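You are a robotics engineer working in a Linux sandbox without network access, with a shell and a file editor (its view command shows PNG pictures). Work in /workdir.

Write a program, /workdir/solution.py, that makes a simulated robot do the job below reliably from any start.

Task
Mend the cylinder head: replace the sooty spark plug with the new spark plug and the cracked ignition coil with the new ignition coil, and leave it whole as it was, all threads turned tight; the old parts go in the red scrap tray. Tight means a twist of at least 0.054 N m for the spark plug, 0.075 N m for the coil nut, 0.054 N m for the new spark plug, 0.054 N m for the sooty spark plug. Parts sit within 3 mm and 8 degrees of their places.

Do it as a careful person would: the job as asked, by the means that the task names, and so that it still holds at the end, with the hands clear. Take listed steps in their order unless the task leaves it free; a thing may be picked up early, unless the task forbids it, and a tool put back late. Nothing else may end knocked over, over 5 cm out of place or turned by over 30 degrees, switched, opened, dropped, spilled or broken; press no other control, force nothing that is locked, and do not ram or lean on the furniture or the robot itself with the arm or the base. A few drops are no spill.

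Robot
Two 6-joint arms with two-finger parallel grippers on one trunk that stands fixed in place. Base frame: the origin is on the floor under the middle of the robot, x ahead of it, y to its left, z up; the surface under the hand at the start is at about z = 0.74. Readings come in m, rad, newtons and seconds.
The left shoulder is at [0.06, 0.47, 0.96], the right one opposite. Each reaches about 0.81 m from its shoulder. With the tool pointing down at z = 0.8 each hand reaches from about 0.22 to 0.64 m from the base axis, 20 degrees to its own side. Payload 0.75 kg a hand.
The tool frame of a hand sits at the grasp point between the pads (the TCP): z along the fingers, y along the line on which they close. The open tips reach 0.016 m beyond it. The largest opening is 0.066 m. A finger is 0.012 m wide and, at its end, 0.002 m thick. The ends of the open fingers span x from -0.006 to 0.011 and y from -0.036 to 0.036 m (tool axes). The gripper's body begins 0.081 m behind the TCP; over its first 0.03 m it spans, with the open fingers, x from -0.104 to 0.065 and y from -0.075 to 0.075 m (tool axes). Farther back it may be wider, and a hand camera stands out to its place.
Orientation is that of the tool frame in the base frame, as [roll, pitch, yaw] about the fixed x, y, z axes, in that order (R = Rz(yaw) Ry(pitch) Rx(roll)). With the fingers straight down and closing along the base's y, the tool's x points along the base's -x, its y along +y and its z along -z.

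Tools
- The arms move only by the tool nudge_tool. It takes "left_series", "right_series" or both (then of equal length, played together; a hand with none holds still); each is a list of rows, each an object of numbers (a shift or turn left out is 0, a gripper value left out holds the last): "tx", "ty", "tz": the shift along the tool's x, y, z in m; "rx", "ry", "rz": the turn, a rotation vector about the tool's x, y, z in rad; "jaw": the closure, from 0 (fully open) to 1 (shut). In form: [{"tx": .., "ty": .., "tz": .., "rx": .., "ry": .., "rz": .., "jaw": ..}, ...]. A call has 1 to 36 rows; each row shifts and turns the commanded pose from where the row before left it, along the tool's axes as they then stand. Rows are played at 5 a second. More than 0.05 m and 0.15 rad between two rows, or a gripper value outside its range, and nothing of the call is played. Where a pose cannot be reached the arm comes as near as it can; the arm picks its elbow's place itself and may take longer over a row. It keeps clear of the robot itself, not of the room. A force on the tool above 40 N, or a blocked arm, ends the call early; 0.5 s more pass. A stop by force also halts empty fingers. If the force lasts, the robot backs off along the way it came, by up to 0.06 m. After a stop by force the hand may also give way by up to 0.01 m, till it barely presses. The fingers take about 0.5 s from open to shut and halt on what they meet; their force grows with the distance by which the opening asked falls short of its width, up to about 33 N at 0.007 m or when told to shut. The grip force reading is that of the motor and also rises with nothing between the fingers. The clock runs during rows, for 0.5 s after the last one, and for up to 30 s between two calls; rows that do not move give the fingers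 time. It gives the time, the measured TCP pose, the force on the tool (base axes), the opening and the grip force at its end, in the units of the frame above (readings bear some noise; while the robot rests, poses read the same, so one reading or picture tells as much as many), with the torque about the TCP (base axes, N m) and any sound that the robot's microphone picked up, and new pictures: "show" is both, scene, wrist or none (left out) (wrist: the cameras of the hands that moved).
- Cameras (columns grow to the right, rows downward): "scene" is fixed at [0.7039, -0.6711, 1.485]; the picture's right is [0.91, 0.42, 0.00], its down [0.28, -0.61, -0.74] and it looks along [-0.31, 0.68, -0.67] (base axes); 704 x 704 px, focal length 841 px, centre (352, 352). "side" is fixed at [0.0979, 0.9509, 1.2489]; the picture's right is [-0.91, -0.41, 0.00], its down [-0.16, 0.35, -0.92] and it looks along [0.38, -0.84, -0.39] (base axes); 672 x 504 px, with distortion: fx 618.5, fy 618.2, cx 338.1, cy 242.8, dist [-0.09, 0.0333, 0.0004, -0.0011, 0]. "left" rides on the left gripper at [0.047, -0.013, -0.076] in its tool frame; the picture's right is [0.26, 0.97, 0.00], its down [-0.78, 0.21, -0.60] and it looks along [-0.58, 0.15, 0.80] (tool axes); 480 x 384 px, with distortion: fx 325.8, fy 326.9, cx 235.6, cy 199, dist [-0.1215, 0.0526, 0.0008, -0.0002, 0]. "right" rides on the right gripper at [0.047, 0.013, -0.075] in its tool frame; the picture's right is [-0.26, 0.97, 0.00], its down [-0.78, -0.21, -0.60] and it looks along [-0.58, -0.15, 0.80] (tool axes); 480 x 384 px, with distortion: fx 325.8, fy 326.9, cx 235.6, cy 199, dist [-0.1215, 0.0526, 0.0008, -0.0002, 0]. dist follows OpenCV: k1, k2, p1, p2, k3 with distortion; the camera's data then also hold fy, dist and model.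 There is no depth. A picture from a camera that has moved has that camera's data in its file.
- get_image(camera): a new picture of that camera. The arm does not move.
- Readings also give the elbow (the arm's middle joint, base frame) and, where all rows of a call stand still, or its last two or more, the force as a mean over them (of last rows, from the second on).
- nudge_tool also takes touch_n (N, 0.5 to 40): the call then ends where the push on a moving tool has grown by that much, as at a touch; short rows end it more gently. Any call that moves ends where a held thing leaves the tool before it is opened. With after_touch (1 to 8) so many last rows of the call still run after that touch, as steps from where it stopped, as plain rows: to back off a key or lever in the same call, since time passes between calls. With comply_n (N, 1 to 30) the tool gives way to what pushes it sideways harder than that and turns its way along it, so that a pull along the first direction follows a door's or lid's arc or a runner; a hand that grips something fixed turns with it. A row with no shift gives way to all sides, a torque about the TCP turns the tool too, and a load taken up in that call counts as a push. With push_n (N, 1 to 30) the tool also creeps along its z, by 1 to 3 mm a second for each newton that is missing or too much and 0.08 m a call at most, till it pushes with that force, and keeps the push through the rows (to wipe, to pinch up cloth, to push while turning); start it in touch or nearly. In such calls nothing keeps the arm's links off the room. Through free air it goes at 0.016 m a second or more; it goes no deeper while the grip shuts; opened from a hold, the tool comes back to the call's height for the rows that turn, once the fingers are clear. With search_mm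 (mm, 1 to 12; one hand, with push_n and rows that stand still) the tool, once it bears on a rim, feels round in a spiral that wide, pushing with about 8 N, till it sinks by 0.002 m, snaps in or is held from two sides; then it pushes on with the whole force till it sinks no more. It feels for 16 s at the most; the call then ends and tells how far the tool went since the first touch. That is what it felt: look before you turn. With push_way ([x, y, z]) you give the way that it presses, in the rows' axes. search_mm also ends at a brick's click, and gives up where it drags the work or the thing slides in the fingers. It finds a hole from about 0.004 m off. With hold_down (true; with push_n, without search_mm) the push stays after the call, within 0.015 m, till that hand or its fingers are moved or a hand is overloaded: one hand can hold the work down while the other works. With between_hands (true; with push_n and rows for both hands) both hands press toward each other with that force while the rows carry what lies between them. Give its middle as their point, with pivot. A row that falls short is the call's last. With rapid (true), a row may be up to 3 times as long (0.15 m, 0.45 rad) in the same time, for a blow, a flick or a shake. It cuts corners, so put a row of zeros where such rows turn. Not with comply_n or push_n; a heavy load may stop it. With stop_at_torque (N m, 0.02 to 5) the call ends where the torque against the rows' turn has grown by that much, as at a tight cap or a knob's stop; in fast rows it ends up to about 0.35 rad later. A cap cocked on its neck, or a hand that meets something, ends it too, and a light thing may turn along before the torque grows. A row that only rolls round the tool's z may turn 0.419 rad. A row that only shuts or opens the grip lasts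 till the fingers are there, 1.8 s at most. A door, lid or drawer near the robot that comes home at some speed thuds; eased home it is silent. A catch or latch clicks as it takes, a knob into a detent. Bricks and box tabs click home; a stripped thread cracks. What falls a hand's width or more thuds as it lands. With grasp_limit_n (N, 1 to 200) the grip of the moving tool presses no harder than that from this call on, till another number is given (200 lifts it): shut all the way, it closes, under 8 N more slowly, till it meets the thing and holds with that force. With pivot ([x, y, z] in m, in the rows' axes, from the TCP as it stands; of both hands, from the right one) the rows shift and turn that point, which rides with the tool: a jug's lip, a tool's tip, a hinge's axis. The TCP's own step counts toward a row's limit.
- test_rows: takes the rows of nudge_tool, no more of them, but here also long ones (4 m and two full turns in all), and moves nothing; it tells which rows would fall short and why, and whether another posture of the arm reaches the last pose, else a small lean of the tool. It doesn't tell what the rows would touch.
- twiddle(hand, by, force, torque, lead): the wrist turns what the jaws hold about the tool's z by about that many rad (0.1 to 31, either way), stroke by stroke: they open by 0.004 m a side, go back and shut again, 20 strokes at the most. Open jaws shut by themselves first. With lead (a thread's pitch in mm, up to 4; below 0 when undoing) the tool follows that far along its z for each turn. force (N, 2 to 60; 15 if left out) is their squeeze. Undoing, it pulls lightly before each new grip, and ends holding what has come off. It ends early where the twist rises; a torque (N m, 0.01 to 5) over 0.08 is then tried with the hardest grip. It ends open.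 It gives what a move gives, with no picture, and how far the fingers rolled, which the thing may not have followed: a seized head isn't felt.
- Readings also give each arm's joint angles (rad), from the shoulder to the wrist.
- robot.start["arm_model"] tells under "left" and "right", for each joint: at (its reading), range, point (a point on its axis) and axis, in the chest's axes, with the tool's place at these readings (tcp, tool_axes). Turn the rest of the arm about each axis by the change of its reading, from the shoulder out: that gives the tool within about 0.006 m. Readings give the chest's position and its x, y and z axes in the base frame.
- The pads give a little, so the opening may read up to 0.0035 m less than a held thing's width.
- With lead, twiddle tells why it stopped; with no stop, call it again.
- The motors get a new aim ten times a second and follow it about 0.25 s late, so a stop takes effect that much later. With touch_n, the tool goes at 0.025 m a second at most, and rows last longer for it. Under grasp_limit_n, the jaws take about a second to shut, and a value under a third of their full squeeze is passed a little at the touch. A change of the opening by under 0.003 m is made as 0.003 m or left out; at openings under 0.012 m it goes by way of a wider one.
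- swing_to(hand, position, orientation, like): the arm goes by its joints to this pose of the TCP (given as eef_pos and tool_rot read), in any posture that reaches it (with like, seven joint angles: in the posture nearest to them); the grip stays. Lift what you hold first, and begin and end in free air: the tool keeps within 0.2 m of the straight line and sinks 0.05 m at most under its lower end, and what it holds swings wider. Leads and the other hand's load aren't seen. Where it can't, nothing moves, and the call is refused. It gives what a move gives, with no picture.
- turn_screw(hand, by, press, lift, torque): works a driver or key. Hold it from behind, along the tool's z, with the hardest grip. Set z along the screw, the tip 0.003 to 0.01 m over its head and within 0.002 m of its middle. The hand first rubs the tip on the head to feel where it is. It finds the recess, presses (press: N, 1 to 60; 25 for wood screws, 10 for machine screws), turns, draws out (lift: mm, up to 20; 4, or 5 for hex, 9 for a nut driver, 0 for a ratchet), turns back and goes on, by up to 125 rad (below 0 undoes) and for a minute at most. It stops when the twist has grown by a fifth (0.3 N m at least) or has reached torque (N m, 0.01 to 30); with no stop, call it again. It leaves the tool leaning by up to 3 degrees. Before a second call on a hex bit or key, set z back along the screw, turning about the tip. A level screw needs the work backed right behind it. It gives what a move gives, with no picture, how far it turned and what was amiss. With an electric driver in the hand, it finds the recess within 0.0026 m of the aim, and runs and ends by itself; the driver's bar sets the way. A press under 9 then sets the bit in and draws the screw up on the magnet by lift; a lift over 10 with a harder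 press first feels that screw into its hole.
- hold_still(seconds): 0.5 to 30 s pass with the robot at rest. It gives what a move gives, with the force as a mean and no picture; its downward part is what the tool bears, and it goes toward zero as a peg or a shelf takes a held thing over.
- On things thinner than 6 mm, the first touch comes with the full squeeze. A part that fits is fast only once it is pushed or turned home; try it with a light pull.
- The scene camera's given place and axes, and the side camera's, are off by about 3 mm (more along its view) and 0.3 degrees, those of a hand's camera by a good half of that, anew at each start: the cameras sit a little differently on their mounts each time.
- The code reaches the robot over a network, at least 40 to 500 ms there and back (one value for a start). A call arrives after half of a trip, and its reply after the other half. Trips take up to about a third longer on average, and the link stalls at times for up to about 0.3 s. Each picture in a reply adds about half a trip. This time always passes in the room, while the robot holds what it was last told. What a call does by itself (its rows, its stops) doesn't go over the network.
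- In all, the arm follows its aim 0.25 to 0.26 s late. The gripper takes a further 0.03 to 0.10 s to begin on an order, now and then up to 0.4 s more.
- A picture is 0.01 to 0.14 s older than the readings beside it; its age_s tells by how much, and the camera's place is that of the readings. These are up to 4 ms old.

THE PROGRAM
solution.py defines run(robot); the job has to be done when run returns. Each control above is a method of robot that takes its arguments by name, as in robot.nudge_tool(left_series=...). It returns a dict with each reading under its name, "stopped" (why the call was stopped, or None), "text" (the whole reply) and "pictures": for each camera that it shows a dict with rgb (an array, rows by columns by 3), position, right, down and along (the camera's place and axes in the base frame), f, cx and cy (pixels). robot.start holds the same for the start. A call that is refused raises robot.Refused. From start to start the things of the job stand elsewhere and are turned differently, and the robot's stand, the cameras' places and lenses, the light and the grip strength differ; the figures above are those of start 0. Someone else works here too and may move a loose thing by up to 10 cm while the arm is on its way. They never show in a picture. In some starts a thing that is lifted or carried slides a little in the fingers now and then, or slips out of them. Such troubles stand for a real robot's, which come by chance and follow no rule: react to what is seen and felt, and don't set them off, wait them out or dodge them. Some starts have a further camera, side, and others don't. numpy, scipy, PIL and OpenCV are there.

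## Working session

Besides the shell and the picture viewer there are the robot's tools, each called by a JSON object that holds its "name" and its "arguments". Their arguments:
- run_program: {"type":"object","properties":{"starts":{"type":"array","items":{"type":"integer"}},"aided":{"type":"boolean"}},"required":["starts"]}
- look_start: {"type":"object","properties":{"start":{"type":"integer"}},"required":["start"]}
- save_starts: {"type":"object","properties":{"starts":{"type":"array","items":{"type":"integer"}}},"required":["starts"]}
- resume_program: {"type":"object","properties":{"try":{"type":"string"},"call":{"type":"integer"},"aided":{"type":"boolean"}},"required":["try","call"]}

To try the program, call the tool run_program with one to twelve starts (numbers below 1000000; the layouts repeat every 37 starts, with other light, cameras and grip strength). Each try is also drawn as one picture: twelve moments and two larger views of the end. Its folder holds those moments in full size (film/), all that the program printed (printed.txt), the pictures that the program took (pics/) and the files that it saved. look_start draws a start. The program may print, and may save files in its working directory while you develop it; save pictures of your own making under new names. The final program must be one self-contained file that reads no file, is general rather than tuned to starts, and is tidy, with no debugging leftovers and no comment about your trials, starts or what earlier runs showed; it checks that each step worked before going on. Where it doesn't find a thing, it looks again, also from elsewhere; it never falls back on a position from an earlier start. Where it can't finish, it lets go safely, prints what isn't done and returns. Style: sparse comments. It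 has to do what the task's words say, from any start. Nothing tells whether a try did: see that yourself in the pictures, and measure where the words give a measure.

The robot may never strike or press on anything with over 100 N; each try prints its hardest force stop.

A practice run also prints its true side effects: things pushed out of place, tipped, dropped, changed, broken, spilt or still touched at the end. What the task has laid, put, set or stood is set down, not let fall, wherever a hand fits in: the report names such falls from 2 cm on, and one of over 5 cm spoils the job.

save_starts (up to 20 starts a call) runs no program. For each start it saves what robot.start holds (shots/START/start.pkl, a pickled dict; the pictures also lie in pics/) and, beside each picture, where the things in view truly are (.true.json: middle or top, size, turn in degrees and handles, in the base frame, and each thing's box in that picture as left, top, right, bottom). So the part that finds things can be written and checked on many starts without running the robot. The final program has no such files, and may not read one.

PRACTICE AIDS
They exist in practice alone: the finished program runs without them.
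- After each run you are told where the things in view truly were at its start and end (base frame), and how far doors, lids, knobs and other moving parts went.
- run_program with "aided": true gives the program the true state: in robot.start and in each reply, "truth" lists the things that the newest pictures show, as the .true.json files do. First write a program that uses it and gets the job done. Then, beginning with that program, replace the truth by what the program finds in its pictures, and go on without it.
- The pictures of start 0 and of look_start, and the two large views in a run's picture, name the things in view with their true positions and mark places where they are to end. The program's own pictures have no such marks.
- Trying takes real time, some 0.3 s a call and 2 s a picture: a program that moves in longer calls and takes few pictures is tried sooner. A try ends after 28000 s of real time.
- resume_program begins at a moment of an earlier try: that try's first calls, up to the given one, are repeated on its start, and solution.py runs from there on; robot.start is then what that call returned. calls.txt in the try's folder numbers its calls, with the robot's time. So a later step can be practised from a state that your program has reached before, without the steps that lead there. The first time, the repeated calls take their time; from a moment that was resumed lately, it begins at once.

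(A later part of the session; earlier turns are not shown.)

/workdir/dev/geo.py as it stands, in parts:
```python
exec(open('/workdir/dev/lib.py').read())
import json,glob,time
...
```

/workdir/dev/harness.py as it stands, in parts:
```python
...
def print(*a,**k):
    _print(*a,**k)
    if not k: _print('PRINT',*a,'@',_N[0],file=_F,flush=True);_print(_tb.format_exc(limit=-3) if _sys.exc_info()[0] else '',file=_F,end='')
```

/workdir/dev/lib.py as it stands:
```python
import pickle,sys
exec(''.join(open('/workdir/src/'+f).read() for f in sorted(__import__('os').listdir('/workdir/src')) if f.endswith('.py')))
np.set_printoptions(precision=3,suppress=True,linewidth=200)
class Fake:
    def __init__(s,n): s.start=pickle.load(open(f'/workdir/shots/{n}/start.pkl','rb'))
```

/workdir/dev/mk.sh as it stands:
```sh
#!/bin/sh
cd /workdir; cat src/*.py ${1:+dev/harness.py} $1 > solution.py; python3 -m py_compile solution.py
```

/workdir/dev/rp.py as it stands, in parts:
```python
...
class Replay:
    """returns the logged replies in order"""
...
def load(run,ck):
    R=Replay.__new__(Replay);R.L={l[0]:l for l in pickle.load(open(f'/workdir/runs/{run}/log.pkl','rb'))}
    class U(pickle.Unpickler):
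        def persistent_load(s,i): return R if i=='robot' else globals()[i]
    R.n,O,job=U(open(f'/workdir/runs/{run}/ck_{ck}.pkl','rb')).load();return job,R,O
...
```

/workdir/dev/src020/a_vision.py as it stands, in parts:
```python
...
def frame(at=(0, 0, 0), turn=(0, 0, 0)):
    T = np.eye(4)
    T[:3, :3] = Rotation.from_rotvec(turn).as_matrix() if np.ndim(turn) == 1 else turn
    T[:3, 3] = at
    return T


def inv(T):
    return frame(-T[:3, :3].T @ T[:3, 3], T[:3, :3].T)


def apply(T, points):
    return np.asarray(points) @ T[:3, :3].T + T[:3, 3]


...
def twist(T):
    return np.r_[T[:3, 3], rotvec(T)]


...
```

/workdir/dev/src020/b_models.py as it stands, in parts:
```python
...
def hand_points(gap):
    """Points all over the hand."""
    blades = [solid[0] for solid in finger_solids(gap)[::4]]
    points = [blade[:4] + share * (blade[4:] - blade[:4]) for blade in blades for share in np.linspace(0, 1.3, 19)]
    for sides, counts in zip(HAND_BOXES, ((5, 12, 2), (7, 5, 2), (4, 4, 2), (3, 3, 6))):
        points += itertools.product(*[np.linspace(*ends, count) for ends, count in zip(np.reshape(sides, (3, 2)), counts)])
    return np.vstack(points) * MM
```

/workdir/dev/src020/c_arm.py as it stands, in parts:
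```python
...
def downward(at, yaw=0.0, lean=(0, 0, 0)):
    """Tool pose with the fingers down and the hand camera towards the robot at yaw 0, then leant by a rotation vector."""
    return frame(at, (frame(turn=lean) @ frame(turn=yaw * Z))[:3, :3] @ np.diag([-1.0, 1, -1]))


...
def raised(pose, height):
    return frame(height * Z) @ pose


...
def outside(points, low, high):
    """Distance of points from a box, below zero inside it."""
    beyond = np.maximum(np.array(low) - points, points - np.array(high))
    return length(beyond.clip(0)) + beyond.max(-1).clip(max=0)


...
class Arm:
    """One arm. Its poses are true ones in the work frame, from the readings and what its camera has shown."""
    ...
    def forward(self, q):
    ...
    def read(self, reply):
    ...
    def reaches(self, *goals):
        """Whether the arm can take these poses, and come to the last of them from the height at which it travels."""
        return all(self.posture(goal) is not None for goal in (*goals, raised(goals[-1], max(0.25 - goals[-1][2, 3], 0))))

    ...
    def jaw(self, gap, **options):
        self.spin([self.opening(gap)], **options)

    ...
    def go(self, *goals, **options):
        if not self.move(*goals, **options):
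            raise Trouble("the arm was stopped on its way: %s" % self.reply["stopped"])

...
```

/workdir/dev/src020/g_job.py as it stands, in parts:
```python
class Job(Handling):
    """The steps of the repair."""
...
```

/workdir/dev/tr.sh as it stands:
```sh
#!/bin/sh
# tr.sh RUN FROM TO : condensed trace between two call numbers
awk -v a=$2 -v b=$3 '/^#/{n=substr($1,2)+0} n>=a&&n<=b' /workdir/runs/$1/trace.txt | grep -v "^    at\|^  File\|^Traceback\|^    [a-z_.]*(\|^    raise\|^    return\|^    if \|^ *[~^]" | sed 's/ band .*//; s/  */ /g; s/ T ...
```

{"name": "run_program", "arguments": {"starts": [400,401,402,404,406,500,501,502], "aided": true}}

```text
start 400: the program ran to its end; ended at 2364 s after 620 calls; force stops 0; side effects: head coil old is still touched; head coil old was dropped, not set down; picture: runs/020_start400/film.png
truly, at the start (base frame, m): cylinder head middle [0.455, -0.005, 0.814], turned -90.0 degrees; spark plug middle [0.433, 0.077, 0.834], turned -90.0 degrees; ignition coil middle [0.428, 0.074, 0.871], turned -90.0 degrees; coil nut middle [0.402, 0.055, 0.886], turned -90.0 degrees; spark plug middle [0.433, -0.005, 0.834], turned -90.0 degrees; ignition coil middle [0.428, -0.008, 0.871], turned -90.0 degrees; coil nut middle [0.402, -0.027, 0.886], turned -90.0 degrees; new spark plug middle [0.465, -0.247, 0.781], turned -113.0 degrees; new ignition coil middle [0.434, -0.307, 0.778], turned -113.0 degrees; coil nut middle [0.402, -0.109, 0.886], turned -90.0 degrees; sooty spark plug middle [0.433, -0.087, 0.834], turned -90.0 degrees; cracked ignition coil middle [0.428, -0.09, 0.871], turned -90.0 degrees; red scrap tray top [0.39, 0.275, 0.744], turned -90.0 degrees; red scrap tray middle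 [0.39, 0.275, 0.755], turned -90.0 degrees; spares block middle [0.45, -0.28, 0.754], turned -113.0 degrees; leaflet middle [0.665, 0.21, 0.873], turned -82.0 degrees
truly, at the end (base frame, m): cylinder head middle [0.455, -0.005, 0.814], turned -90.0 degrees; spark plug middle [0.433, 0.077, 0.834], turned -90.0 degrees; ignition coil middle [0.428, 0.074, 0.871], turned -90.0 degrees; coil nut middle [0.402, 0.055, 0.886], turned -90.0 degrees; spark plug middle [0.433, -0.005, 0.834], turned -90.0 degrees; ignition coil middle [0.428, -0.008, 0.871], turned -90.0 degrees; coil nut middle [0.402, -0.027, 0.886], turned -90.0 degrees; new spark plug middle [0.433, -0.087, 0.834], turned -79.0 degrees; new ignition coil middle [0.428, -0.09, 0.871], turned -90.0 degrees; coil nut middle [0.402, -0.109, 0.886], turned -2.0 degrees; sooty spark plug middle [0.39, 0.312, 0.751], turned -147.0 degrees; cracked ignition coil middle [0.202, 0.022, 0.766], turned 167.0 degrees; red scrap tray top [0.39, 0.275, 0.744], turned -90.0 degrees; red scrap tray middle [0.39, 0.275, 0.755], turned -90.0 degrees; spares block middle [0.446, -0.281, 0.754], turned -113.0 degrees
Mishap: the cracked ignition coil slipped out of the fingers
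Mishap: the cracked ignition coil was not found
Mishap: the cracked ignition coil was not found
Mishap: the cracked ignition coil was not found
Mishap: the cracked ignition coil was not found
Mishap: the cracked ignition coil was not found
Mishap: the cracked ignition coil was not found
FAILED b the cracked ignition coil could not be dealt with
Mishap: the sooty spark plug slipped out of the fingers
Mishap: the new spark plug slipped out of the fingers
Mishap: the new ignition coil slipped out of the fingers
Mishap: the new ignition coil slipped out of the fingers
Mishap: the new ignition coil slipped out of the fingers
Mishap: the coil nut slipped out of the fingers
Done

start 401: the program ran to its end; ended at 3627 s after 595 calls; force stops 0; side effects: none; picture: runs/020_start401/film.png
truly, at the start (base frame, m): cylinder head middle [0.405, -0.055, 0.814], turned -90.0 degrees; spark plug middle [0.383, 0.027, 0.834], turned -90.0 degrees; ignition coil middle [0.378, 0.024, 0.871], turned -90.0 degrees; coil nut middle [0.352, 0.005, 0.886], turned -90.0 degrees; spark plug middle [0.383, -0.055, 0.834], turned -90.0 degrees; ignition coil middle [0.378, -0.058, 0.871], turned -90.0 degrees; coil nut middle [0.352, -0.077, 0.886], turned -90.0 degrees; new spark plug middle [0.449, -0.273, 0.781], turned -103.0 degrees; new ignition coil middle [0.429, -0.337, 0.778], turned -103.0 degrees; coil nut middle [0.352, -0.159, 0.886], turned -90.0 degrees; sooty spark plug middle [0.383, -0.137, 0.834], turned -90.0 degrees; cracked ignition coil middle [0.378, -0.14, 0.871], turned -90.0 degrees; red scrap tray top [0.34, 0.225, 0.744], turned -90.0 degrees; spares block middle [0.441, -0.308, 0.754], turned -103.0 degrees; red scrap tray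 middle [0.34, 0.225, 0.755], turned -90.0 degrees
truly, at the end (base frame, m): cylinder head middle [0.405, -0.055, 0.814], turned -90.0 degrees; spark plug middle [0.383, 0.027, 0.834], turned -90.0 degrees; ignition coil middle [0.378, 0.024, 0.871], turned -90.0 degrees; coil nut middle [0.352, 0.005, 0.886], turned -90.0 degrees; spark plug middle [0.383, -0.055, 0.834], turned -90.0 degrees; ignition coil middle [0.378, -0.058, 0.871], turned -90.0 degrees; coil nut middle [0.352, -0.077, 0.886], turned -90.0 degrees; new spark plug middle [0.447, -0.275, 0.781], turned -98.0 degrees; new ignition coil middle [0.378, -0.14, 0.871], turned -89.0 degrees; coil nut middle [0.352, -0.159, 0.886], turned -59.0 degrees; sooty spark plug middle [0.344, 0.189, 0.751], turned 168.0 degrees; cracked ignition coil middle [0.344, 0.263, 0.76], turned -127.0 degrees; red scrap tray top [0.34, 0.225, 0.744], turned -90.0 degrees; leaflet middle [0.562, 0.307, 0.873], turned -95.0 degrees; spares block middle [0.441, -0.309, 0.754], turned -102.0 degrees; red scrap tray middle [0.34, 0.225, 0.755], turned -90.0 degrees
Mishap: the cracked ignition coil slipped out of the fingers
Mishap: the sooty spark plug slipped out of the fingers
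Mishap: the new spark plug slipped out of the fingers
Mishap: the new spark plug was not found
Mishap: the new spark plug lies where the hands cannot take it
Mishap: the new spark plug lies where the hands cannot take it
Mishap: the new spark plug lies where the hands cannot take it
Mishap: the new spark plug lies where the hands cannot take it
Mishap: the new spark plug lies where the hands cannot take it
FAILED d the new spark plug could not be dealt with
Mishap: the new ignition coil slipped out of the fingers
Mishap: the coil nut is not where it was
Done

start 402: the program ran to its end; ended at 2083 s after 526 calls; force stops 0; side effects: none; picture: runs/020_start402/film.png
truly, at the start (base frame, m): cylinder head middle [0.405, -0.105, 0.814], turned -90.0 degrees; spark plug middle [0.383, -0.023, 0.834], turned -90.0 degrees; ignition coil middle [0.378, -0.026, 0.871], turned -90.0 degrees; coil nut middle [0.352, -0.045, 0.886], turned -90.0 degrees; spark plug middle [0.383, -0.105, 0.834], turned -90.0 degrees; ignition coil middle [0.378, -0.108, 0.871], turned -90.0 degrees; coil nut middle [0.352, -0.127, 0.886], turned -90.0 degrees; new spark plug middle [0.47, -0.325, 0.781], turned -101.0 degrees; new ignition coil middle [0.453, -0.389, 0.778], turned -101.0 degrees; coil nut middle [0.352, -0.209, 0.886], turned -90.0 degrees; sooty spark plug middle [0.383, -0.187, 0.834], turned -90.0 degrees; cracked ignition coil middle [0.378, -0.19, 0.871], turned -90.0 degrees; red scrap tray top [0.34, 0.175, 0.744], turned -90.0 degrees; red scrap tray middle [0.34, 0.175, 0.755], turned -90.0 degrees; spares block middle [0.463, -0.36, 0.754], turned -101.0 degrees; leaflet middle [0.616, 0.128, 0.873], turned -89.0 degrees
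truly, at the end (base frame, m): cylinder head middle [0.405, -0.105, 0.814], turned -90.0 degrees; spark plug middle [0.383, -0.023, 0.834], turned -90.0 degrees; ignition coil middle [0.378, -0.026, 0.871], turned -90.0 degrees; coil nut middle [0.352, -0.045, 0.886], turned -90.0 degrees; spark plug middle [0.383, -0.105, 0.834], turned -90.0 degrees; ignition coil middle [0.378, -0.108, 0.871], turned -90.0 degrees; coil nut middle [0.352, -0.127, 0.886], turned -90.0 degrees; new spark plug middle [0.449, -0.281, 0.747], turned -52.0 degrees; new ignition coil middle [0.378, -0.19, 0.871], turned -89.0 degrees; coil nut middle [0.352, -0.209, 0.886], turned -55.0 degrees; sooty spark plug middle [0.334, 0.138, 0.751], turned -23.0 degrees; cracked ignition coil middle [0.354, 0.19, 0.777], turned 73.0 degrees; red scrap tray top [0.34, 0.175, 0.744], turned -90.0 degrees; spares block middle [0.461, -0.361, 0.754], turned -102.0 degrees; red scrap tray middle [0.34, 0.175, 0.755], turned -90.0 degrees
Mishap: the cracked ignition coil slipped out of the fingers
Mishap: the arm was stopped on its way: stopped in row 5 (left hand): the arm was blocked; the commanded pose is now the measured one
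Mishap: the sooty spark plug slipped out of the fingers
Mishap: the new spark plug slipped out of the fingers
Mishap: the new spark plug is not where it was
Mishap: the new spark plug lies where the hands cannot take it
Mishap: the new spark plug lies where the hands cannot take it
Mishap: the new spark plug lies where the hands cannot take it
Mishap: the new spark plug lies where the hands cannot take it
Mishap: the new spark plug lies where the hands cannot take it
FAILED d the new spark plug could not be dealt with
Mishap: the new ignition coil slipped out of the fingers
Mishap: the fingers missed the coil nut
Mishap: the coil nut slipped out of the fingers
Done

start 404: the program ran to its end; ended at 990 s after 377 calls; force stops 0; side effects: none; picture: runs/020_start404/film.png
truly, at the start (base frame, m): cylinder head middle [0.505, -0.055, 0.814], turned -90.0 degrees; spark plug middle [0.483, 0.027, 0.834], turned -90.0 degrees; ignition coil middle [0.478, 0.024, 0.871], turned -90.0 degrees; coil nut middle [0.452, 0.005, 0.886], turned -90.0 degrees; spark plug middle [0.483, -0.055, 0.834], turned -90.0 degrees; ignition coil middle [0.478, -0.058, 0.871], turned -90.0 degrees; coil nut middle [0.452, -0.077, 0.886], turned -90.0 degrees; new spark plug middle [0.467, -0.273, 0.781], turned -125.0 degrees; new ignition coil middle [0.424, -0.324, 0.778], turned -125.0 degrees; coil nut middle [0.452, -0.159, 0.886], turned -90.0 degrees; cracked ignition coil middle [0.478, -0.14, 0.871], turned -90.0 degrees; red scrap tray top [0.44, 0.225, 0.744], turned -90.0 degrees; spares block middle [0.446, -0.302, 0.754], turned -125.0 degrees; red scrap tray middle [0.44, 0.225, 0.755], turned -90.0 degrees
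truly, at the end (base frame, m): cylinder head middle [0.505, -0.055, 0.814], turned -90.0 degrees; spark plug middle [0.483, 0.027, 0.834], turned -90.0 degrees; ignition coil middle [0.478, 0.024, 0.871], turned -90.0 degrees; coil nut middle [0.452, 0.005, 0.886], turned -90.0 degrees; spark plug middle [0.483, -0.055, 0.834], turned -90.0 degrees; ignition coil middle [0.478, -0.058, 0.871], turned -90.0 degrees; coil nut middle [0.452, -0.077, 0.886], turned -90.0 degrees; new spark plug middle [0.483, -0.137, 0.834], turned -77.0 degrees; new ignition coil middle [0.478, -0.14, 0.871], turned -90.0 degrees; coil nut middle [0.452, -0.159, 0.886], turned -4.0 degrees; sooty spark plug middle [0.438, 0.183, 0.751], turned -127.0 degrees; cracked ignition coil middle [0.443, 0.259, 0.76], turned -120.0 degrees; red scrap tray top [0.44, 0.225, 0.744], turned -90.0 degrees; spares block middle [0.444, -0.303, 0.754], turned -126.0 degrees; red scrap tray middle [0.44, 0.225, 0.755], turned -90.0 degrees
Mishap: the cracked ignition coil slipped out of the fingers
Mishap: the sooty spark plug slipped out of the fingers
Mishap: the new spark plug slipped out of the fingers
Mishap: the new ignition coil slipped out of the fingers
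Mishap: the coil nut slipped out of the fingers
Done

start 406: the program ran to its end; ended at 2018 s after 546 calls; force stops 0; side effects: head coil old on the floor; head coil old was dropped, not set down; picture: runs/020_start406/film.png
truly, at the start (base frame, m): cylinder head middle [0.455, -0.005, 0.814], turned -90.0 degrees; spark plug middle [0.433, 0.077, 0.834], turned -90.0 degrees; ignition coil middle [0.428, 0.074, 0.871], turned -90.0 degrees; coil nut middle [0.402, 0.055, 0.886], turned -90.0 degrees; spark plug middle [0.433, -0.005, 0.834], turned -90.0 degrees; ignition coil middle [0.428, -0.008, 0.871], turned -90.0 degrees; coil nut middle [0.402, -0.027, 0.886], turned -90.0 degrees; new spark plug middle [0.353, -0.206, 0.781], turned -104.0 degrees; new ignition coil middle [0.333, -0.27, 0.778], turned -104.0 degrees; coil nut middle [0.402, -0.109, 0.886], turned -90.0 degrees; sooty spark plug middle [0.433, -0.087, 0.834], turned -90.0 degrees; cracked ignition coil middle [0.428, -0.09, 0.871], turned -90.0 degrees; red scrap tray top [0.39, 0.275, 0.744], turned -90.0 degrees; red scrap tray middle [0.39, 0.275, 0.755], turned -90.0 degrees; spares block middle [0.344, -0.241, 0.754], turned -104.0 degrees; leaflet middle [0.701, 0.163, 0.873], turned -95.0 degrees
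truly, at the end (base frame, m): cylinder head middle [0.455, -0.005, 0.814], turned -90.0 degrees; spark plug middle [0.433, 0.077, 0.834], turned -90.0 degrees; ignition coil middle [0.428, 0.074, 0.871], turned -90.0 degrees; coil nut middle [0.402, 0.055, 0.886], turned -90.0 degrees; spark plug middle [0.433, -0.005, 0.834], turned -90.0 degrees; ignition coil middle [0.428, -0.008, 0.871], turned -90.0 degrees; coil nut middle [0.402, -0.027, 0.886], turned -90.0 degrees; new spark plug middle [0.433, -0.087, 0.834], turned -54.0 degrees; new ignition coil middle [0.428, -0.09, 0.871], turned -89.0 degrees; coil nut middle [0.402, -0.109, 0.886], turned 118.0 degrees; sooty spark plug middle [0.385, 0.309, 0.751], turned -140.0 degrees; cracked ignition coil middle [0.141, -0.37, 0.014], turned -77.0 degrees; red scrap tray top [0.39, 0.275, 0.744], turned -90.0 degrees; red scrap tray middle [0.39, 0.275, 0.755], turned -90.0 degrees; spares block middle [0.342, -0.244, 0.754], turned -103.0 degrees
Mishap: the coil nut slipped out of the fingers
Mishap: the cracked ignition coil slipped out of the fingers
Mishap: the cracked ignition coil was not found
Mishap: the cracked ignition coil was not found
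Mishap: the cracked ignition coil was not found
Mishap: the cracked ignition coil was not found
Mishap: the cracked ignition coil was not found
Mishap: the cracked ignition coil was not found
FAILED b the cracked ignition coil could not be dealt with
Mishap: the sooty spark plug slipped out of the fingers
Mishap: the new spark plug slipped out of the fingers
Mishap: the new ignition coil slipped out of the fingers
Mishap: the coil nut slipped out of the fingers
Done

start 500: the program ran to its end; ended at 1143 s after 398 calls; force stops 0; side effects: none; picture: runs/020_start500/film.png
truly, at the start (base frame, m): cylinder head middle [0.405, -0.055, 0.814], turned -90.0 degrees; spark plug middle [0.383, 0.027, 0.834], turned -90.0 degrees; ignition coil middle [0.378, 0.024, 0.871], turned -90.0 degrees; coil nut middle [0.352, 0.005, 0.886], turned -90.0 degrees; spark plug middle [0.383, -0.055, 0.834], turned -90.0 degrees; ignition coil middle [0.378, -0.058, 0.871], turned -90.0 degrees; coil nut middle [0.352, -0.077, 0.886], turned -90.0 degrees; new spark plug middle [0.337, -0.318, 0.781], turned -114.0 degrees; new ignition coil middle [0.305, -0.377, 0.778], turned -114.0 degrees; coil nut middle [0.352, -0.159, 0.886], turned -90.0 degrees; sooty spark plug middle [0.383, -0.137, 0.834], turned -90.0 degrees; cracked ignition coil middle [0.378, -0.14, 0.871], turned -90.0 degrees; red scrap tray top [0.34, 0.225, 0.744], turned -90.0 degrees; spares block middle [0.322, -0.351, 0.754], turned -114.0 degrees; red scrap tray middle [0.34, 0.225, 0.755], turned -90.0 degrees
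truly, at the end (base frame, m): cylinder head middle [0.405, -0.055, 0.814], turned -90.0 degrees; spark plug middle [0.383, 0.027, 0.834], turned -90.0 degrees; ignition coil middle [0.378, 0.024, 0.871], turned -90.0 degrees; coil nut middle [0.352, 0.005, 0.886], turned -90.0 degrees; spark plug middle [0.383, -0.055, 0.834], turned -90.0 degrees; ignition coil middle [0.378, -0.058, 0.871], turned -90.0 degrees; coil nut middle [0.352, -0.077, 0.886], turned -90.0 degrees; new spark plug middle [0.383, -0.137, 0.834], turned -60.0 degrees; new ignition coil middle [0.378, -0.14, 0.871], turned -90.0 degrees; coil nut middle [0.352, -0.159, 0.886], turned 58.0 degrees; sooty spark plug middle [0.338, 0.192, 0.751], turned -29.0 degrees; cracked ignition coil middle [0.339, 0.262, 0.76], turned -127.0 degrees; red scrap tray top [0.34, 0.225, 0.744], turned -90.0 degrees; spares block middle [0.32, -0.351, 0.754], turned -113.0 degrees; leaflet middle [0.587, 0.293, 0.873], turned -79.0 degrees; red scrap tray middle [0.34, 0.225, 0.755], turned -90.0 degrees
Mishap: the coil nut slipped out of the fingers
Mishap: the cracked ignition coil slipped out of the fingers
Mishap: the sooty spark plug slipped out of the fingers
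Mishap: the new spark plug slipped out of the fingers
Mishap: the new ignition coil slipped out of the fingers
Mishap: the coil nut slipped out of the fingers
Done

start 501: the program ran to its end; ended at 1912 s after 603 calls; force stops 0; side effects: none; picture: runs/020_start501/film.png
truly, at the start (base frame, m): cylinder head middle [0.405, -0.055, 0.814], turned -90.0 degrees; spark plug middle [0.383, 0.027, 0.834], turned -90.0 degrees; ignition coil middle [0.378, 0.024, 0.871], turned -90.0 degrees; coil nut middle [0.352, 0.005, 0.886], turned -90.0 degrees; spark plug middle [0.383, -0.055, 0.834], turned -90.0 degrees; ignition coil middle [0.378, -0.058, 0.871], turned -90.0 degrees; coil nut middle [0.352, -0.077, 0.886], turned -90.0 degrees; new spark plug middle [0.387, -0.237, 0.781], turned -77.0 degrees; new ignition coil middle [0.396, -0.303, 0.778], turned -77.0 degrees; coil nut middle [0.352, -0.159, 0.886], turned -90.0 degrees; sooty spark plug middle [0.383, -0.137, 0.834], turned -90.0 degrees; cracked ignition coil middle [0.378, -0.14, 0.871], turned -90.0 degrees; red scrap tray top [0.34, 0.225, 0.744], turned -90.0 degrees; spares block middle [0.394, -0.272, 0.754], turned -77.0 degrees; red scrap tray middle [0.34, 0.225, 0.755], turned -90.0 degrees; leaflet middle [0.622, 0.136, 0.873], turned -81.0 degrees
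truly, at the end (base frame, m): cylinder head middle [0.405, -0.055, 0.814], turned -90.0 degrees; spark plug middle [0.383, 0.027, 0.834], turned -90.0 degrees; ignition coil middle [0.378, 0.024, 0.871], turned -90.0 degrees; coil nut middle [0.352, 0.005, 0.886], turned -90.0 degrees; spark plug middle [0.383, -0.055, 0.834], turned -90.0 degrees; ignition coil middle [0.378, -0.058, 0.871], turned -90.0 degrees; coil nut middle [0.352, -0.077, 0.886], turned -90.0 degrees; new spark plug middle [0.383, -0.137, 0.834], turned 127.0 degrees; new ignition coil middle [0.378, -0.14, 0.871], turned -89.0 degrees; coil nut middle [0.352, -0.159, 0.886], turned -122.0 degrees; sooty spark plug middle [0.336, 0.186, 0.751], turned 52.0 degrees; cracked ignition coil middle [0.34, 0.262, 0.76], turned -126.0 degrees; red scrap tray top [0.34, 0.225, 0.744], turned -90.0 degrees; spares block middle [0.395, -0.271, 0.754], turned -78.0 degrees; red scrap tray middle [0.34, 0.225, 0.755], turned -90.0 degrees
Mishap: the coil nut slipped out of the fingers
Mishap: the coil nut lies where the hands cannot take it
Mishap: the coil nut lies where the hands cannot take it
Mishap: the coil nut lies where the hands cannot take it
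Mishap: the cracked ignition coil slipped out of the fingers
Mishap: the sooty spark plug slipped out of the fingers
Mishap: the new spark plug slipped out of the fingers
Mishap: the new spark plug did not come to rest where it should
Mishap: the new ignition coil slipped out of the fingers
Done

start 502: the program ran to its end; ended at 3884 s after 789 calls; force stops 1, the hardest at 52 N; side effects: head plug old was dropped, not set down; picture: runs/020_start502/film.png
truly, at the start (base frame, m): cylinder head middle [0.405, -0.055, 0.814], turned -90.0 degrees; spark plug middle [0.383, 0.027, 0.834], turned -90.0 degrees; ignition coil middle [0.378, 0.024, 0.871], turned -90.0 degrees; coil nut middle [0.352, 0.005, 0.886], turned -90.0 degrees; spark plug middle [0.383, -0.055, 0.834], turned -90.0 degrees; ignition coil middle [0.378, -0.058, 0.871], turned -90.0 degrees; coil nut middle [0.352, -0.077, 0.886], turned -90.0 degrees; new spark plug middle [0.433, -0.245, 0.781], turned -95.0 degrees; new ignition coil middle [0.423, -0.311, 0.778], turned -95.0 degrees; coil nut middle [0.352, -0.159, 0.886], turned -90.0 degrees; sooty spark plug middle [0.383, -0.137, 0.834], turned -90.0 degrees; cracked ignition coil middle [0.378, -0.14, 0.871], turned -90.0 degrees; red scrap tray top [0.34, 0.225, 0.744], turned -90.0 degrees; red scrap tray middle [0.34, 0.225, 0.755], turned -90.0 degrees; spares block middle [0.43, -0.281, 0.754], turned -95.0 degrees; leaflet middle [0.629, 0.258, 0.873], turned -90.0 degrees
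truly, at the end (base frame, m): cylinder head middle [0.405, -0.055, 0.814], turned -90.0 degrees; spark plug middle [0.383, 0.027, 0.834], turned -90.0 degrees; ignition coil middle [0.378, 0.024, 0.871], turned -90.0 degrees; coil nut middle [0.352, 0.005, 0.886], turned -90.0 degrees; spark plug middle [0.383, -0.055, 0.834], turned -90.0 degrees; ignition coil middle [0.378, -0.058, 0.871], turned -90.0 degrees; coil nut middle [0.352, -0.077, 0.886], turned -90.0 degrees; new spark plug middle [0.383, -0.137, 0.834], turned -46.0 degrees; new ignition coil middle [0.378, -0.14, 0.871], turned -90.0 degrees; coil nut middle [0.352, -0.159, 0.886], turned 0.0 degrees; sooty spark plug middle [0.289, -0.126, 0.747], turned 131.0 degrees; cracked ignition coil middle [0.205, -0.07, 0.754], turned -9.0 degrees; red scrap tray top [0.34, 0.225, 0.744], turned -90.0 degrees; spares block middle [0.43, -0.28, 0.754], turned -95.0 degrees; red scrap tray middle [0.34, 0.225, 0.755], turned -90.0 degrees; leaflet middle [0.629, 0.258, 0.873], turned -90.0 degrees
Mishap: the coil nut slipped out of the fingers
Mishap: the cracked ignition coil slipped out of the fingers
Mishap: the arm was stopped on its way: None
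Mishap: the arm was stopped on its way: None
Mishap: the arm was stopped on its way: None
Mishap: the arm was stopped on its way: None
Mishap: the arm was stopped on its way: None
Mishap: the arm was stopped on its way: None
FAILED b the cracked ignition coil could not be dealt with
Mishap: the sooty spark plug slipped out of the fingers
Mishap: the fingers missed the sooty spark plug
Mishap: the arm was stopped on its way: None
Mishap: the arm was stopped on its way: None
Mishap: the arm was stopped on its way: None
Mishap: the arm was stopped on its way: None
Mishap: the arm was stopped on its way: None
FAILED c the sooty spark plug could not be dealt with
Mishap: the new spark plug slipped out of the fingers
Mishap: the new spark plug did not come tight
Mishap: the new spark plug lies where the hands cannot take it
Mishap: the new spark plug lies where the hands cannot take it
Mishap: the new spark plug was not found
Mishap: the new spark plug lies where the hands cannot take it
Mishap: the new spark plug lies where the hands cannot take it
FAILED d the new spark plug could not be dealt with
Mishap: the new ignition coil slipped out of the fingers
Done
```

```bash
cd /workdir; grep -n "PRINT\|STEP\|DROPP" runs/020_start502/trace.txt | cut -c1-110 | head -40
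```

```text
78:STEP a 0.08927417108452043
158:DROPPING coil nut [-28.3 -93.1 197.6]
160:PRINT Mishap: the coil nut slipped out of the fingers @ 65
349:STEP b 0.13859967801518286
367:DROPPING cracked ignition coil [-24.3  -2.7 254.6]
369:PRINT Mishap: the cracked ignition coil slipped out of the fingers @ 132
429:PRINT Mishap: the arm was stopped on its way: None @ 146
478:PRINT Mishap: the arm was stopped on its way: None @ 157
527:PRINT Mishap: the arm was stopped on its way: None @ 168
576:PRINT Mishap: the arm was stopped on its way: None @ 179
626:PRINT Mishap: the arm was stopped on its way: None @ 190
676:PRINT Mishap: the arm was stopped on its way: None @ 201
687:PRINT FAILED b the cracked ignition coil could not be dealt with @ 201
696:STEP c 0.21248285592811106
763:DROPPING sooty spark plug [-77.   -1.9 186.2]
765:PRINT Mishap: the sooty spark plug slipped out of the fingers @ 243
845:PRINT Mishap: the fingers missed the sooty spark plug @ 269
859:PRINT Mishap: the arm was stopped on its way: None @ 271
873:PRINT Mishap: the arm was stopped on its way: None @ 273
887:PRINT Mishap: the arm was stopped on its way: None @ 275
901:PRINT Mishap: the arm was stopped on its way: None @ 277
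915:PRINT Mishap: the arm was stopped on its way: None @ 279
926:PRINT FAILED c the sooty spark plug could not be dealt with @ 279
935:STEP d 0.1237675147144704
951:DROPPING new spark plug [  53.4 -108.2  168.5]
953:PRINT Mishap: the new spark plug slipped out of the fingers @ 286
1133:PRINT Mishap: the new spark plug did not come tight @ 380
1283:PRINT Mishap: the new spark plug lies where the hands cannot take it @ 408
1447:PRINT Mishap: the new spark plug lies where the hands cannot take it @ 439
2058:PRINT Mishap: the new spark plug was not found @ 558
2312:PRINT Mishap: the new spark plug lies where the hands cannot take it @ 606
2423:PRINT Mishap: the new spark plug lies where the hands cannot take it @ 627
2431:PRINT FAILED d the new spark plug could not be dealt with @ 627
2440:STEP e 0.15789093792332906
2458:DROPPING new ignition coil [  41.9 -178.3  258.5]
2460:PRINT Mishap: the new ignition coil slipped out of the fingers @ 637
2757:STEP f None
2863:PRINT Done @ 783
```

```bash
cd /workdir; sh dev/tr.sh 020_start502 138 146 330; sed -n 429,436p runs/020_start502/trace.txt | cut -c1-150;  sh dev/tr.sh 020_start502 258 273 300; python3 - <<'E'
import pickle
L={l[0]:l for l in pickle.load(open('/workdir/runs/020_start502/log.pkl','rb'))}
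for n in (146,271):
    print(n,[l for l in L[n][3]['text'].split('\n') if not l.startswith(('chest','time','left_f','right_f','left_w','right_w','left_g','right_g'))],len(list(L[n][2].values())[0]))
E
```

```text
#138 392s R look_from g66.0 F[2 4 0] | fit60 n959 q0.75 | fit17 n239 q0.84
#139 398s R look_from g66.0 F[-1 0 -1] | fit60 n851 q0.73 | footprint [-205.6 125.6 0. ] 0 0.29 | fit_from2 cracked i [[ 26.5 -30. 112.6] t89 q0.09 n147] [[ -8.8 -30.3 130.1] t68 q0.05 n157]
#140 415s R look_from g66.0 F[-1 0 0] | fit60 n879 q0.79 | fit17 n157 q0.89
#141 419s R look_from g66.0 F[2 2 2] | fit60 n775 q0.71 | fit17 n149 q0.81 | fit_from1 cracked i [[ 64.5 -76.8 49.4] t77 q0.15 n57] | fit_from1 cracked i [[-147.9 55.9 14.8] t88 q0.76 n26]
#142 435s R look_from g66.0 F[-1 -2 0] | fit60 n528 q0.69 | footprint [ 91. 223. 0.] -40 0.36
#143 443s R look_from g66.0 F[ 0 1 -1] | fit60 n559 q0.67 | fit17 n99 q0.49 | footprint [ 40.4 -171.8 0. ] 25 0.92 | fit17 n53 q0.18 | fit17 n104 q0.13 | fit_from2 cracked i [[-147.1 56.6 14.8] t90 q0.76 n231] [[-162.9 61.8 15. ] t91 q0.52 n242] | accept cracked ignition coil bench [-147.1 56.6 14.8] t87 h-19 | plan left cracked
#144 458s R stand_by g66.0 F[-2 0 -3]
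#145 463s L pick g66.0 F[ 0 -2 0] | fit_from1 cracked i [[-147. 58. 14.8] t87 q0.58 n65] | fit_from1 cracked i [[-147. 58. 14.8] t87 q0.58 n65] | accept cracked ignition coil bench [-147. 58. 14.8] t87 h-18
#146 466s L reach_for g32.9 F[ 0 -1 0] left hand out of reach, approached as far as the arm can: row 8 (row 8: the arm would meet |PRINT Mishap: the arm was stopped on its way: None @ 146 |<run_path>.Trouble: the arm was stopped on its way: None

PRINT Mishap: the arm was stopped on its way: None @ 146
Traceback (most recent call last):
  File "solution.py", line 1447, in reach_for
    arm.travel(backed(grip(), hover), gap=gap, show="wrist")
    ~~~~~~~~~~^^^^^^^^^^^^^^^^^^^^^^^^^^^^^^^^^^^^^^^^^^^^^^
  File "solution.py", line 845, in travel
    self.go(*goals, **options)
    ~~~~~~~^^^^^^^^^^^^^^^^^^^

#258 932s L reach_for g26.9 F[ 0 0 -2]
#259 933s L reach_for g26.9 F[-1 3 1]
#260 934s L reach_for g26.9 F[-1 3 0]
#261 936s L reach_for g26.9 F[-1 -1 0]
#262 937s L reach_for g26.9 F[0 1 0] | trim 6 miss [-0.9 -0.1 1. ] 0.9
#263 939s L reach_for g26.9 F[ 2 -3 4] SSP<-105,20,7 y-21 t92> CIC<-149,56,17 y-21 t90>
#264 941s L reach_for g26.9 F[0 2 4] CIC<-151,57,17 y-20 t90>
#265 942s L reach_for g26.7 F[ 2 -2 5] CIC<-151,57,18 y-21 t91>
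#266 944s L reach_for g26.7 F[ 1 -1 4] CIC<-152,57,17 y-20 t90>
#267 945s L reach_for g26.7 F[ 1 -2 2]
#268 946s L reach_for g26.7 F[0 2 3] left hand out of reach, approached as far as the arm can: row 1 (row 1: the arm would meet CIC<-153,58,17 y-19 t90> | trim 5 miss [ 4.3 -0.4 6.3] 1.2
#269 947s L pick g0.0 F[0 2 2] SSP<-102,16,7 y-28 t92> CIC<-150,57,14 y-20 t90> |PRINT Mishap: the fingers missed the sooty spark plug @ 269 |<run_path>.Trouble: the fingers missed the sooty spark plug
#270 948s L recover g15.9 F[0 3 2] SSP<-95,11,7 y133 t93> CIC<-157,60,14 y-19 t90>
#271 949s L recover g15.9 F[0 2 2] left hand out of reach, approached as far as the arm can: row 1 (row 1: the arm would meet CIC<-157,60,15 y-19 t90> |PRINT Mishap: the arm was stopped on its way: None @ 271 |<run_path>.Trouble: the arm was stopped on its way: None
#272 950s L recover g23.7 F[-1 4 2] SSP<-95,11,7 y134 t92> CIC<-162,62,14 y-17 t90>
#273 950s L recover g23.7 F[ 0 -1 1] left hand out of reach, approached as far as the arm can: row 1 (row 1: the arm would meet |PRINT Mishap: the arm was stopped on its way: None @ 273 |<run_path>.Trouble: the arm was stopped on its way: None

146 ['left_eef_pos: [0.2303, -0.0671, 0.8146]', 'left_tool_rot: [-3.056, -0.024, -1.951]', 'left_joint angles: [1.281, 0.855, 0.0, 1.051, -0.056, 1.162, 2.492]', 'left_elbow: [0.1359, 0.2159, 1.112]', "left hand out of reach, approached as far as the arm can: row 8 (row 8: the arm would meet the robot's body; short by 0.023 m and 0.0 rad)", 'right_eef_pos: [0.327, -0.4341, 1.0571]', 'right_tool_rot: [3.1, 0.009, -2.854]', 'right_joint angles: [0.101, -0.297, 0.0, 1.892, 0.042, 1.546, -0.187]', 'right_elbow: [0.0291, -0.4729, 1.2642]', "left joints allow a turn about the tool's z of: [5.411, -0.524]"] 11
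271 ['left_eef_pos: [0.2695, -0.1167, 0.768]', 'left_tool_rot: [2.799, 0.103, 1.019]', 'left_joint angles: [1.276, 0.991, 0.0, 0.986, -0.201, 0.848, -0.721]', 'left_elbow: [0.1429, 0.199, 1.074]', "left hand out of reach, approached as far as the arm can: row 1 (row 1: the arm would meet the robot's body; short by 0.024 m and 0.017 rad)", 'right_eef_pos: [0.3304, -0.4379, 1.0605]', 'right_tool_rot: [3.102, 0.007, -2.86]', 'right_joint angles: [0.087, -0.286, 0.0, 1.873, 0.042, 1.557, -0.195]', 'right_elbow: [0.033, -0.4722, 1.2649]', "left joints allow a turn about the tool's z of: [0.873, 0.0]"] 7
```

```bash
cd /workdir; cat > dev/xp.py <<'E'
def run(robot):
    job=Job(robot);rng=np.random.default_rng(1);out=[]
    job.left.go(downward((0.3, 0.46, 1.08), -0.3), pace=0.04, swing=True)
    arm=job.right
    arm.go(downward((0.33, -0.2, 1.0)), pace=0.04, swing=True)
    n=0
    for gap in (0.024,0.06):
      arm.jaw(gap)
      for _ in range(700):
        a=rng.uniform(0,7)
        goal=downward((rng.uniform(.18,.34),rng.uniform(-.3,.1),rng.uniform(.755,.9)),rng.uniform(-np.pi,np.pi),rng.uniform(0,.8)*np.array([np.cos(a),np.sin(a),0]))
        if not arm.reaches(goal): continue
        d=outside(apply(goal,hand_points(gap)),(-.3,-.8,.775),(.175,.8,.835)).min()
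        if d>0.09 or d<-0.01: continue
        path=arm.path([raised(goal,1.0-goal[2,3])],0.03,True)
        if path is None: continue
        poses=[arm.forward(q)[0] for q in [arm.aim]+path[1:][::-4][::-1]]+[goal]
        steps=[twist(inv(p)@q) for p,q in zip(poses,poses[1:])]
        rows=[{k:float(v) for k,v in zip(("tx","ty","tz","rx","ry","rz"),s)} for s in steps]
        try: r=robot.test_rows(right_series=rows)
        except robot.Refused as e: print('refused',e);continue
        n+=1
        if n<7: print(len(rows),round(d,3),{k:v for k,v in r.items() if k!='pictures'})
        out.append((gap,goal,len(rows),r['text']))
    _pk.dump(out,open('probe.pkl','wb'));print(len(out))
E
sh dev/mk.sh dev/xp.py
```

```text
(no output)
```

{"name": "run_program", "arguments": {"starts": [502], "aided": true}}

```text
start 502: the program ran to its end; ended at 81 s after 691 calls; force stops 0; side effects: none; picture: runs/021_start502/film.png
truly, at the start (base frame, m): cylinder head middle [0.405, -0.055, 0.814], turned -90.0 degrees; spark plug middle [0.383, 0.027, 0.834], turned -90.0 degrees; ignition coil middle [0.378, 0.024, 0.871], turned -90.0 degrees; coil nut middle [0.352, 0.005, 0.886], turned -90.0 degrees; spark plug middle [0.383, -0.055, 0.834], turned -90.0 degrees; ignition coil middle [0.378, -0.058, 0.871], turned -90.0 degrees; coil nut middle [0.352, -0.077, 0.886], turned -90.0 degrees; new spark plug middle [0.433, -0.245, 0.781], turned -95.0 degrees; new ignition coil middle [0.423, -0.311, 0.778], turned -95.0 degrees; coil nut middle [0.352, -0.159, 0.886], turned -90.0 degrees; sooty spark plug middle [0.383, -0.137, 0.834], turned -90.0 degrees; cracked ignition coil middle [0.378, -0.14, 0.871], turned -90.0 degrees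; red scrap tray top [0.34, 0.225, 0.744], turned -90.0 degrees; red scrap tray middle [0.34, 0.225, 0.755], turned -90.0 degrees; spares block middle [0.43, -0.281, 0.754], turned -95.0 degrees; leaflet middle [0.629, 0.258, 0.873], turned -90.0 degrees
truly, at the end (base frame, m): cylinder head middle [0.405, -0.055, 0.814], turned -90.0 degrees; spark plug middle [0.383, 0.027, 0.834], turned -90.0 degrees; ignition coil middle [0.378, 0.024, 0.871], turned -90.0 degrees; coil nut middle [0.352, 0.005, 0.886], turned -90.0 degrees; spark plug middle [0.383, -0.055, 0.834], turned -90.0 degrees; ignition coil middle [0.378, -0.058, 0.871], turned -90.0 degrees; coil nut middle [0.352, -0.077, 0.886], turned -90.0 degrees; new spark plug middle [0.433, -0.245, 0.781], turned -95.0 degrees; new ignition coil middle [0.423, -0.311, 0.778], turned -95.0 degrees; coil nut middle [0.352, -0.159, 0.886], turned -90.0 degrees; sooty spark plug middle [0.383, -0.137, 0.834], turned -90.0 degrees; cracked ignition coil middle [0.378, -0.14, 0.871], turned -90.0 degrees; red scrap tray top [0.34, 0.225, 0.744], turned -90.0 degrees; spares block middle [0.43, -0.281, 0.754], turned -95.0 degrees; red scrap tray middle [0.34, 0.225, 0.755], turned -90.0 degrees
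spares block', 'centre': [0.43, -0.281, 0.754], 'size': [0.13, 0.06, 0.028], 'yaw': -95.0, 'tilt': 0, 'foot_top_z': [0.74, 0.768]}, {'name': 'red scrap tray', 'centre': [0.34, 0.225, 0.755], 'size': [0.2, 0.15, 0.03], 'yaw': -90.0, 'tilt': 0, 'foot_top_z': [0.74, 0.77]}]}
6 0.07 {'stopped': None, 'text': 'every row is in reach', 'every row is in reach': '', 'truth': [{'name': 'cylinder head', 'centre': [0.405, -0.055, 0.814], 'size': [0.284, 0.204, 0.148], 'yaw': -90.0, 'tilt': 0, 'foot_top_z': [0.74, 0.888]}, {'name': 'spark plug', 'centre': [0.383, 0.027, 0.834], 'size': [0.016, 0.015, 0.072], 'yaw': -90.0, 'tilt': 0, 'foot_top_z': [0.798, 0.87]}, {'name': 'ignition coil', 'centre': [0.378, 0.024, 0.871], 'size': [0.057, 0.072, 0.067], 'yaw': -90.0, 'tilt': 0, 'foot_top_z': [0.837, 0.904]}, {'name': 'coil nut', 'centre': [0.352, 0.005, 0.886], 'size': [0.017, 0.017, 0.01], 'yaw': -90.0, 'tilt': 0, 'foot_top_z': [0.881, 0.891]}, {'name': 'spark plug', 'centre': [0.383, -0.055, 0.834], 'size': [0.016, 0.015, 0.072], 'yaw': -90.0, 'tilt': 0, 'foot_top_z': [0.798, 0.87]}, {'name': 'ignition coil', 'centre': [0.378, -0.058, 0.871], 'size': [0.057, 0.072, 0.067], 'yaw': -90.0, 'tilt': 0, 'foot_top_z': [0.837, 0.904]}, {'name': 'coil nut', 'centre': [0.352, -0.077, 0.886], 'size': [0.017, 0.017, 0.01], 'yaw': -90.0, 'tilt': 0, 'foot_top_z': [0.881, 0.891]}, {'name': 'new spark plug', 'centre': [0.433, -0.245, 0.781], 'size': [0.016, 0.015, 0.072], 'yaw': -95.0, 'tilt': 0, 'foot_top_z': [0.745, 0.817]}, {'name': 'new ignition coil', 'centre': [0.423, -0.311, 0.778], 'size': [0.057, 0.072, 0.067], 'yaw': -95.0, 'tilt': 0, 'foot_top_z': [0.745, 0.812]}, {'name': 'coil nut', 'centre': [0.352, -0.159, 0.886], 'size': [0.017, 0.017, 0.01], 'yaw': -90.0, 'tilt': 0, 'foot_top_z': [0.881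, 0.891]}, {'name': 'sooty spark plug', 'centre': [0.383, -0.137, 0.834], 'size': [0.016, 0.015, 0.072], 'yaw': -90.0, 'tilt': 0, 'foot_top_z': [0.798, 0.87]}, {'name': 'cracked ignition coil', 'centre': [0.378, -0.14, 0.871], 'size': [0.057, 0.072, 0.067], 'yaw': -90.0, 'tilt': 0, 'foot_top_z': [0.837, 0.904]}, {'name': 'red scrap tray', 'top': [0.34, 0.225, 0.744], 'size': [0.194, 0.144], 'yaw': -90.0}, {'name': 'spares block', 'centre': [0.43, -0.281, 0.754], 'size': [0.13, 0.06, 0.028], 'yaw': -95.0, 'tilt': 0, 'foot_top_z': [0.74, 0.768]}, {'name': 'red scrap tray', 'centre': [0.34, 0.225, 0.755], 'size': [0.2, 0.15, 0.03], 'yaw': -90.0, 'tilt': 0, 'foot_top_z': [0.74, 0.77]}]}
687
```

```bash
cd /workdir; cat > dev/p1.py <<'E'
exec(open('/workdir/dev/lib.py').read())
import re
D=pickle.load(open('/workdir/runs/021_start502/probe.pkl','rb'))
import collections
print(collections.Counter(re.sub(r'[-0-9.]+','N',d[3])[:260] for d in D).most_common(6))
ok=np.array(['every row' in d[3] for d in D]);body=np.array(["robot's body" in d[3] for d in D])
print(ok.sum(),body.sum(),len(D))
dist=np.array([outside(apply(g,hand_points(gap)),(-.3,-.8,.775),(.175,.8,.835)).min() for gap,g,_,_ in D])
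for lo in np.arange(-.01,.09,.005):
    m=(dist>=lo)&(dist<lo+.005);print(round(lo*1e3),m.sum(),body[m].sum())
E
python3 dev/p1.py
```

```text
[('every row is in reach', 650), ("right hand would fall short: row N (row N: the arm would meet the robot's body; short by N m and N rad; no clear posture reaches the last pose from here; it does with the tool turned by [N, N, N] rad about the base axes)", 24), ("right hand would fall short: row N (row N: the arm would meet the robot's body; short by N m and N rad; no clear posture reaches the last pose from here)", 11), ("right hand would fall short: row N (row N: the arm would meet the robot's body; short by N m and N rad; another posture of the arm reaches the last pose)", 2)]
650 37 687
-10 29 24
-5 28 11
0 32 2
5 23 0
10 33 0
15 36 0
20 50 0
25 34 0
30 22 0
35 41 0
40 44 0
45 39 0
50 40 0
55 47 0
60 37 0
65 29 0
70 32 0
75 29 0
80 35 0
85 27 0
```

```bash
cd /workdir; cat > dev/p2.py <<'E'
exec(open('/workdir/dev/rp.py').read())
R=Replay('020_start502');arm=Arm(R,'left');P=arm.reading
for n in sorted(R.L):
    _,name,k,r=R.L[n]
    if 'left_series' not in k: continue
    Ps=[]
    for w in k['left_series']:
        P=P@frame([w.get(t,0) for t in('tx','ty','tz')],[w.get(t,0) for t in('rx','ry','rz')]);Ps.append(P)
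    arm.read(r)
    if 'out of reach' in r['text'] or n in(145,267,269,270):
        print(n,'cmd',P[:3,3],'read',arm.reading[:3,3],'q',arm.q,re.findall(r'row \d+: .*?\)',r['text'])[:1] if (re:=__import__('re')) else 0)
        if n in(146,268): print([ (p[:3,3].round(3).tolist(),round(outside(apply(p,hand_points(arm.gap)),(-.3,-.8,.775),(.175,.8,.835)).min(),3)) for p in Ps[-5:]])
    if r['stopped']: P=arm.reading
    if n>275: break
E
python3 dev/p2.py
```

```text
145 cmd [ 0.23  -0.07   0.845] read [ 0.231 -0.069  0.842] q [ 1.283  0.83   1.003 -0.057  1.24   2.495] []
146 cmd [ 0.229 -0.069  0.795] read [ 0.23  -0.067  0.815] q [ 1.282  0.855  1.049 -0.056  1.165  2.493] ["row 8: the arm would meet the robot's body; short by 0.023 m and 0.0 rad)"]
[([0.228, -0.066, 0.809], np.float64(0.009)), ([0.228, -0.066, 0.786], np.float64(-0.001)), ([0.228, -0.066, 0.786], np.float64(-0.001)), ([0.228, -0.066, 0.786], np.float64(-0.001)), ([0.229, -0.069, 0.795], np.float64(0.002))]
157 cmd [ 0.228 -0.074  0.784] read [ 0.229 -0.069  0.816] q [ 1.281  0.857  1.041 -0.045  1.168  2.493] ["row 8: the arm would meet the robot's body; short by 0.023 m and 0.0 rad)"]
168 cmd [ 0.228 -0.077  0.774] read [ 0.229 -0.069  0.816] q [ 1.282  0.854  1.047 -0.046  1.162  2.499] ["row 8: the arm would meet the robot's body; short by 0.022 m and 0.0 rad)"]
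179 cmd [ 0.23  -0.083  0.76 ] read [ 0.229 -0.069  0.817] q [ 1.28   0.856  1.038 -0.041  1.175  2.491] ["row 8: the arm would meet the robot's body; short by 0.024 m and 0.0 rad)"]
190 cmd [ 0.232 -0.087  0.747] read [ 0.229 -0.068  0.817] q [ 1.282  0.85   1.052 -0.048  1.163  2.497] ["row 8: the arm would meet the robot's body; short by 0.024 m and 0.0 rad)"]
201 cmd [ 0.233 -0.091  0.734] read [ 0.229 -0.066  0.814] q [ 1.279  0.853  1.056 -0.041  1.161  2.498] ["row 8: the arm would meet the robot's body; short by 0.021 m and 0.0 rad)"]
267 cmd [ 0.27  -0.146  0.698] read [ 0.274 -0.117  0.77 ] q [ 1.269  0.987  0.994 -0.201  0.831 -0.719] []
268 cmd [ 0.269 -0.146  0.697] read [ 0.273 -0.116  0.77 ] q [ 1.269  0.987  0.992 -0.201  0.842 -0.719] ["row 1: the arm would meet the robot's body; short by 0.006 m and 0.017 rad)"]
[([0.267, -0.144, 0.686], np.float64(-0.015)), ([0.267, -0.144, 0.686], np.float64(-0.015)), ([0.267, -0.144, 0.686], np.float64(-0.015)), ([0.269, -0.146, 0.697], np.float64(-0.007))]
269 cmd [ 0.269 -0.146  0.697] read [ 0.269 -0.117  0.768] q [ 1.277  0.992  0.986 -0.203  0.848 -0.719] []
270 cmd [ 0.269 -0.146  0.697] read [ 0.27  -0.117  0.768] q [ 1.276  0.993  0.986 -0.202  0.849 -0.72 ] []
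271 cmd [ 0.254 -0.135  0.739] read [ 0.27  -0.117  0.768] q [ 1.276  0.993  0.986 -0.202  0.849 -0.72 ] ["row 1: the arm would meet the robot's body; short by 0.024 m and 0.017 rad)"]
273 cmd [ 0.242 -0.121  0.783] read [ 0.27  -0.116  0.767] q [ 1.274  0.995  0.982 -0.196  0.858 -0.722] ["row 1: the arm would meet the robot's body; short by 0.019 m and 0.0 rad)"]
275 cmd [ 0.23  -0.108  0.827] read [ 0.269 -0.116  0.767] q [ 1.275  0.995  0.982 -0.197  0.857 -0.721] ["row 1: the arm would meet the robot's body; short by 0.021 m and 0.017 rad)"]
```

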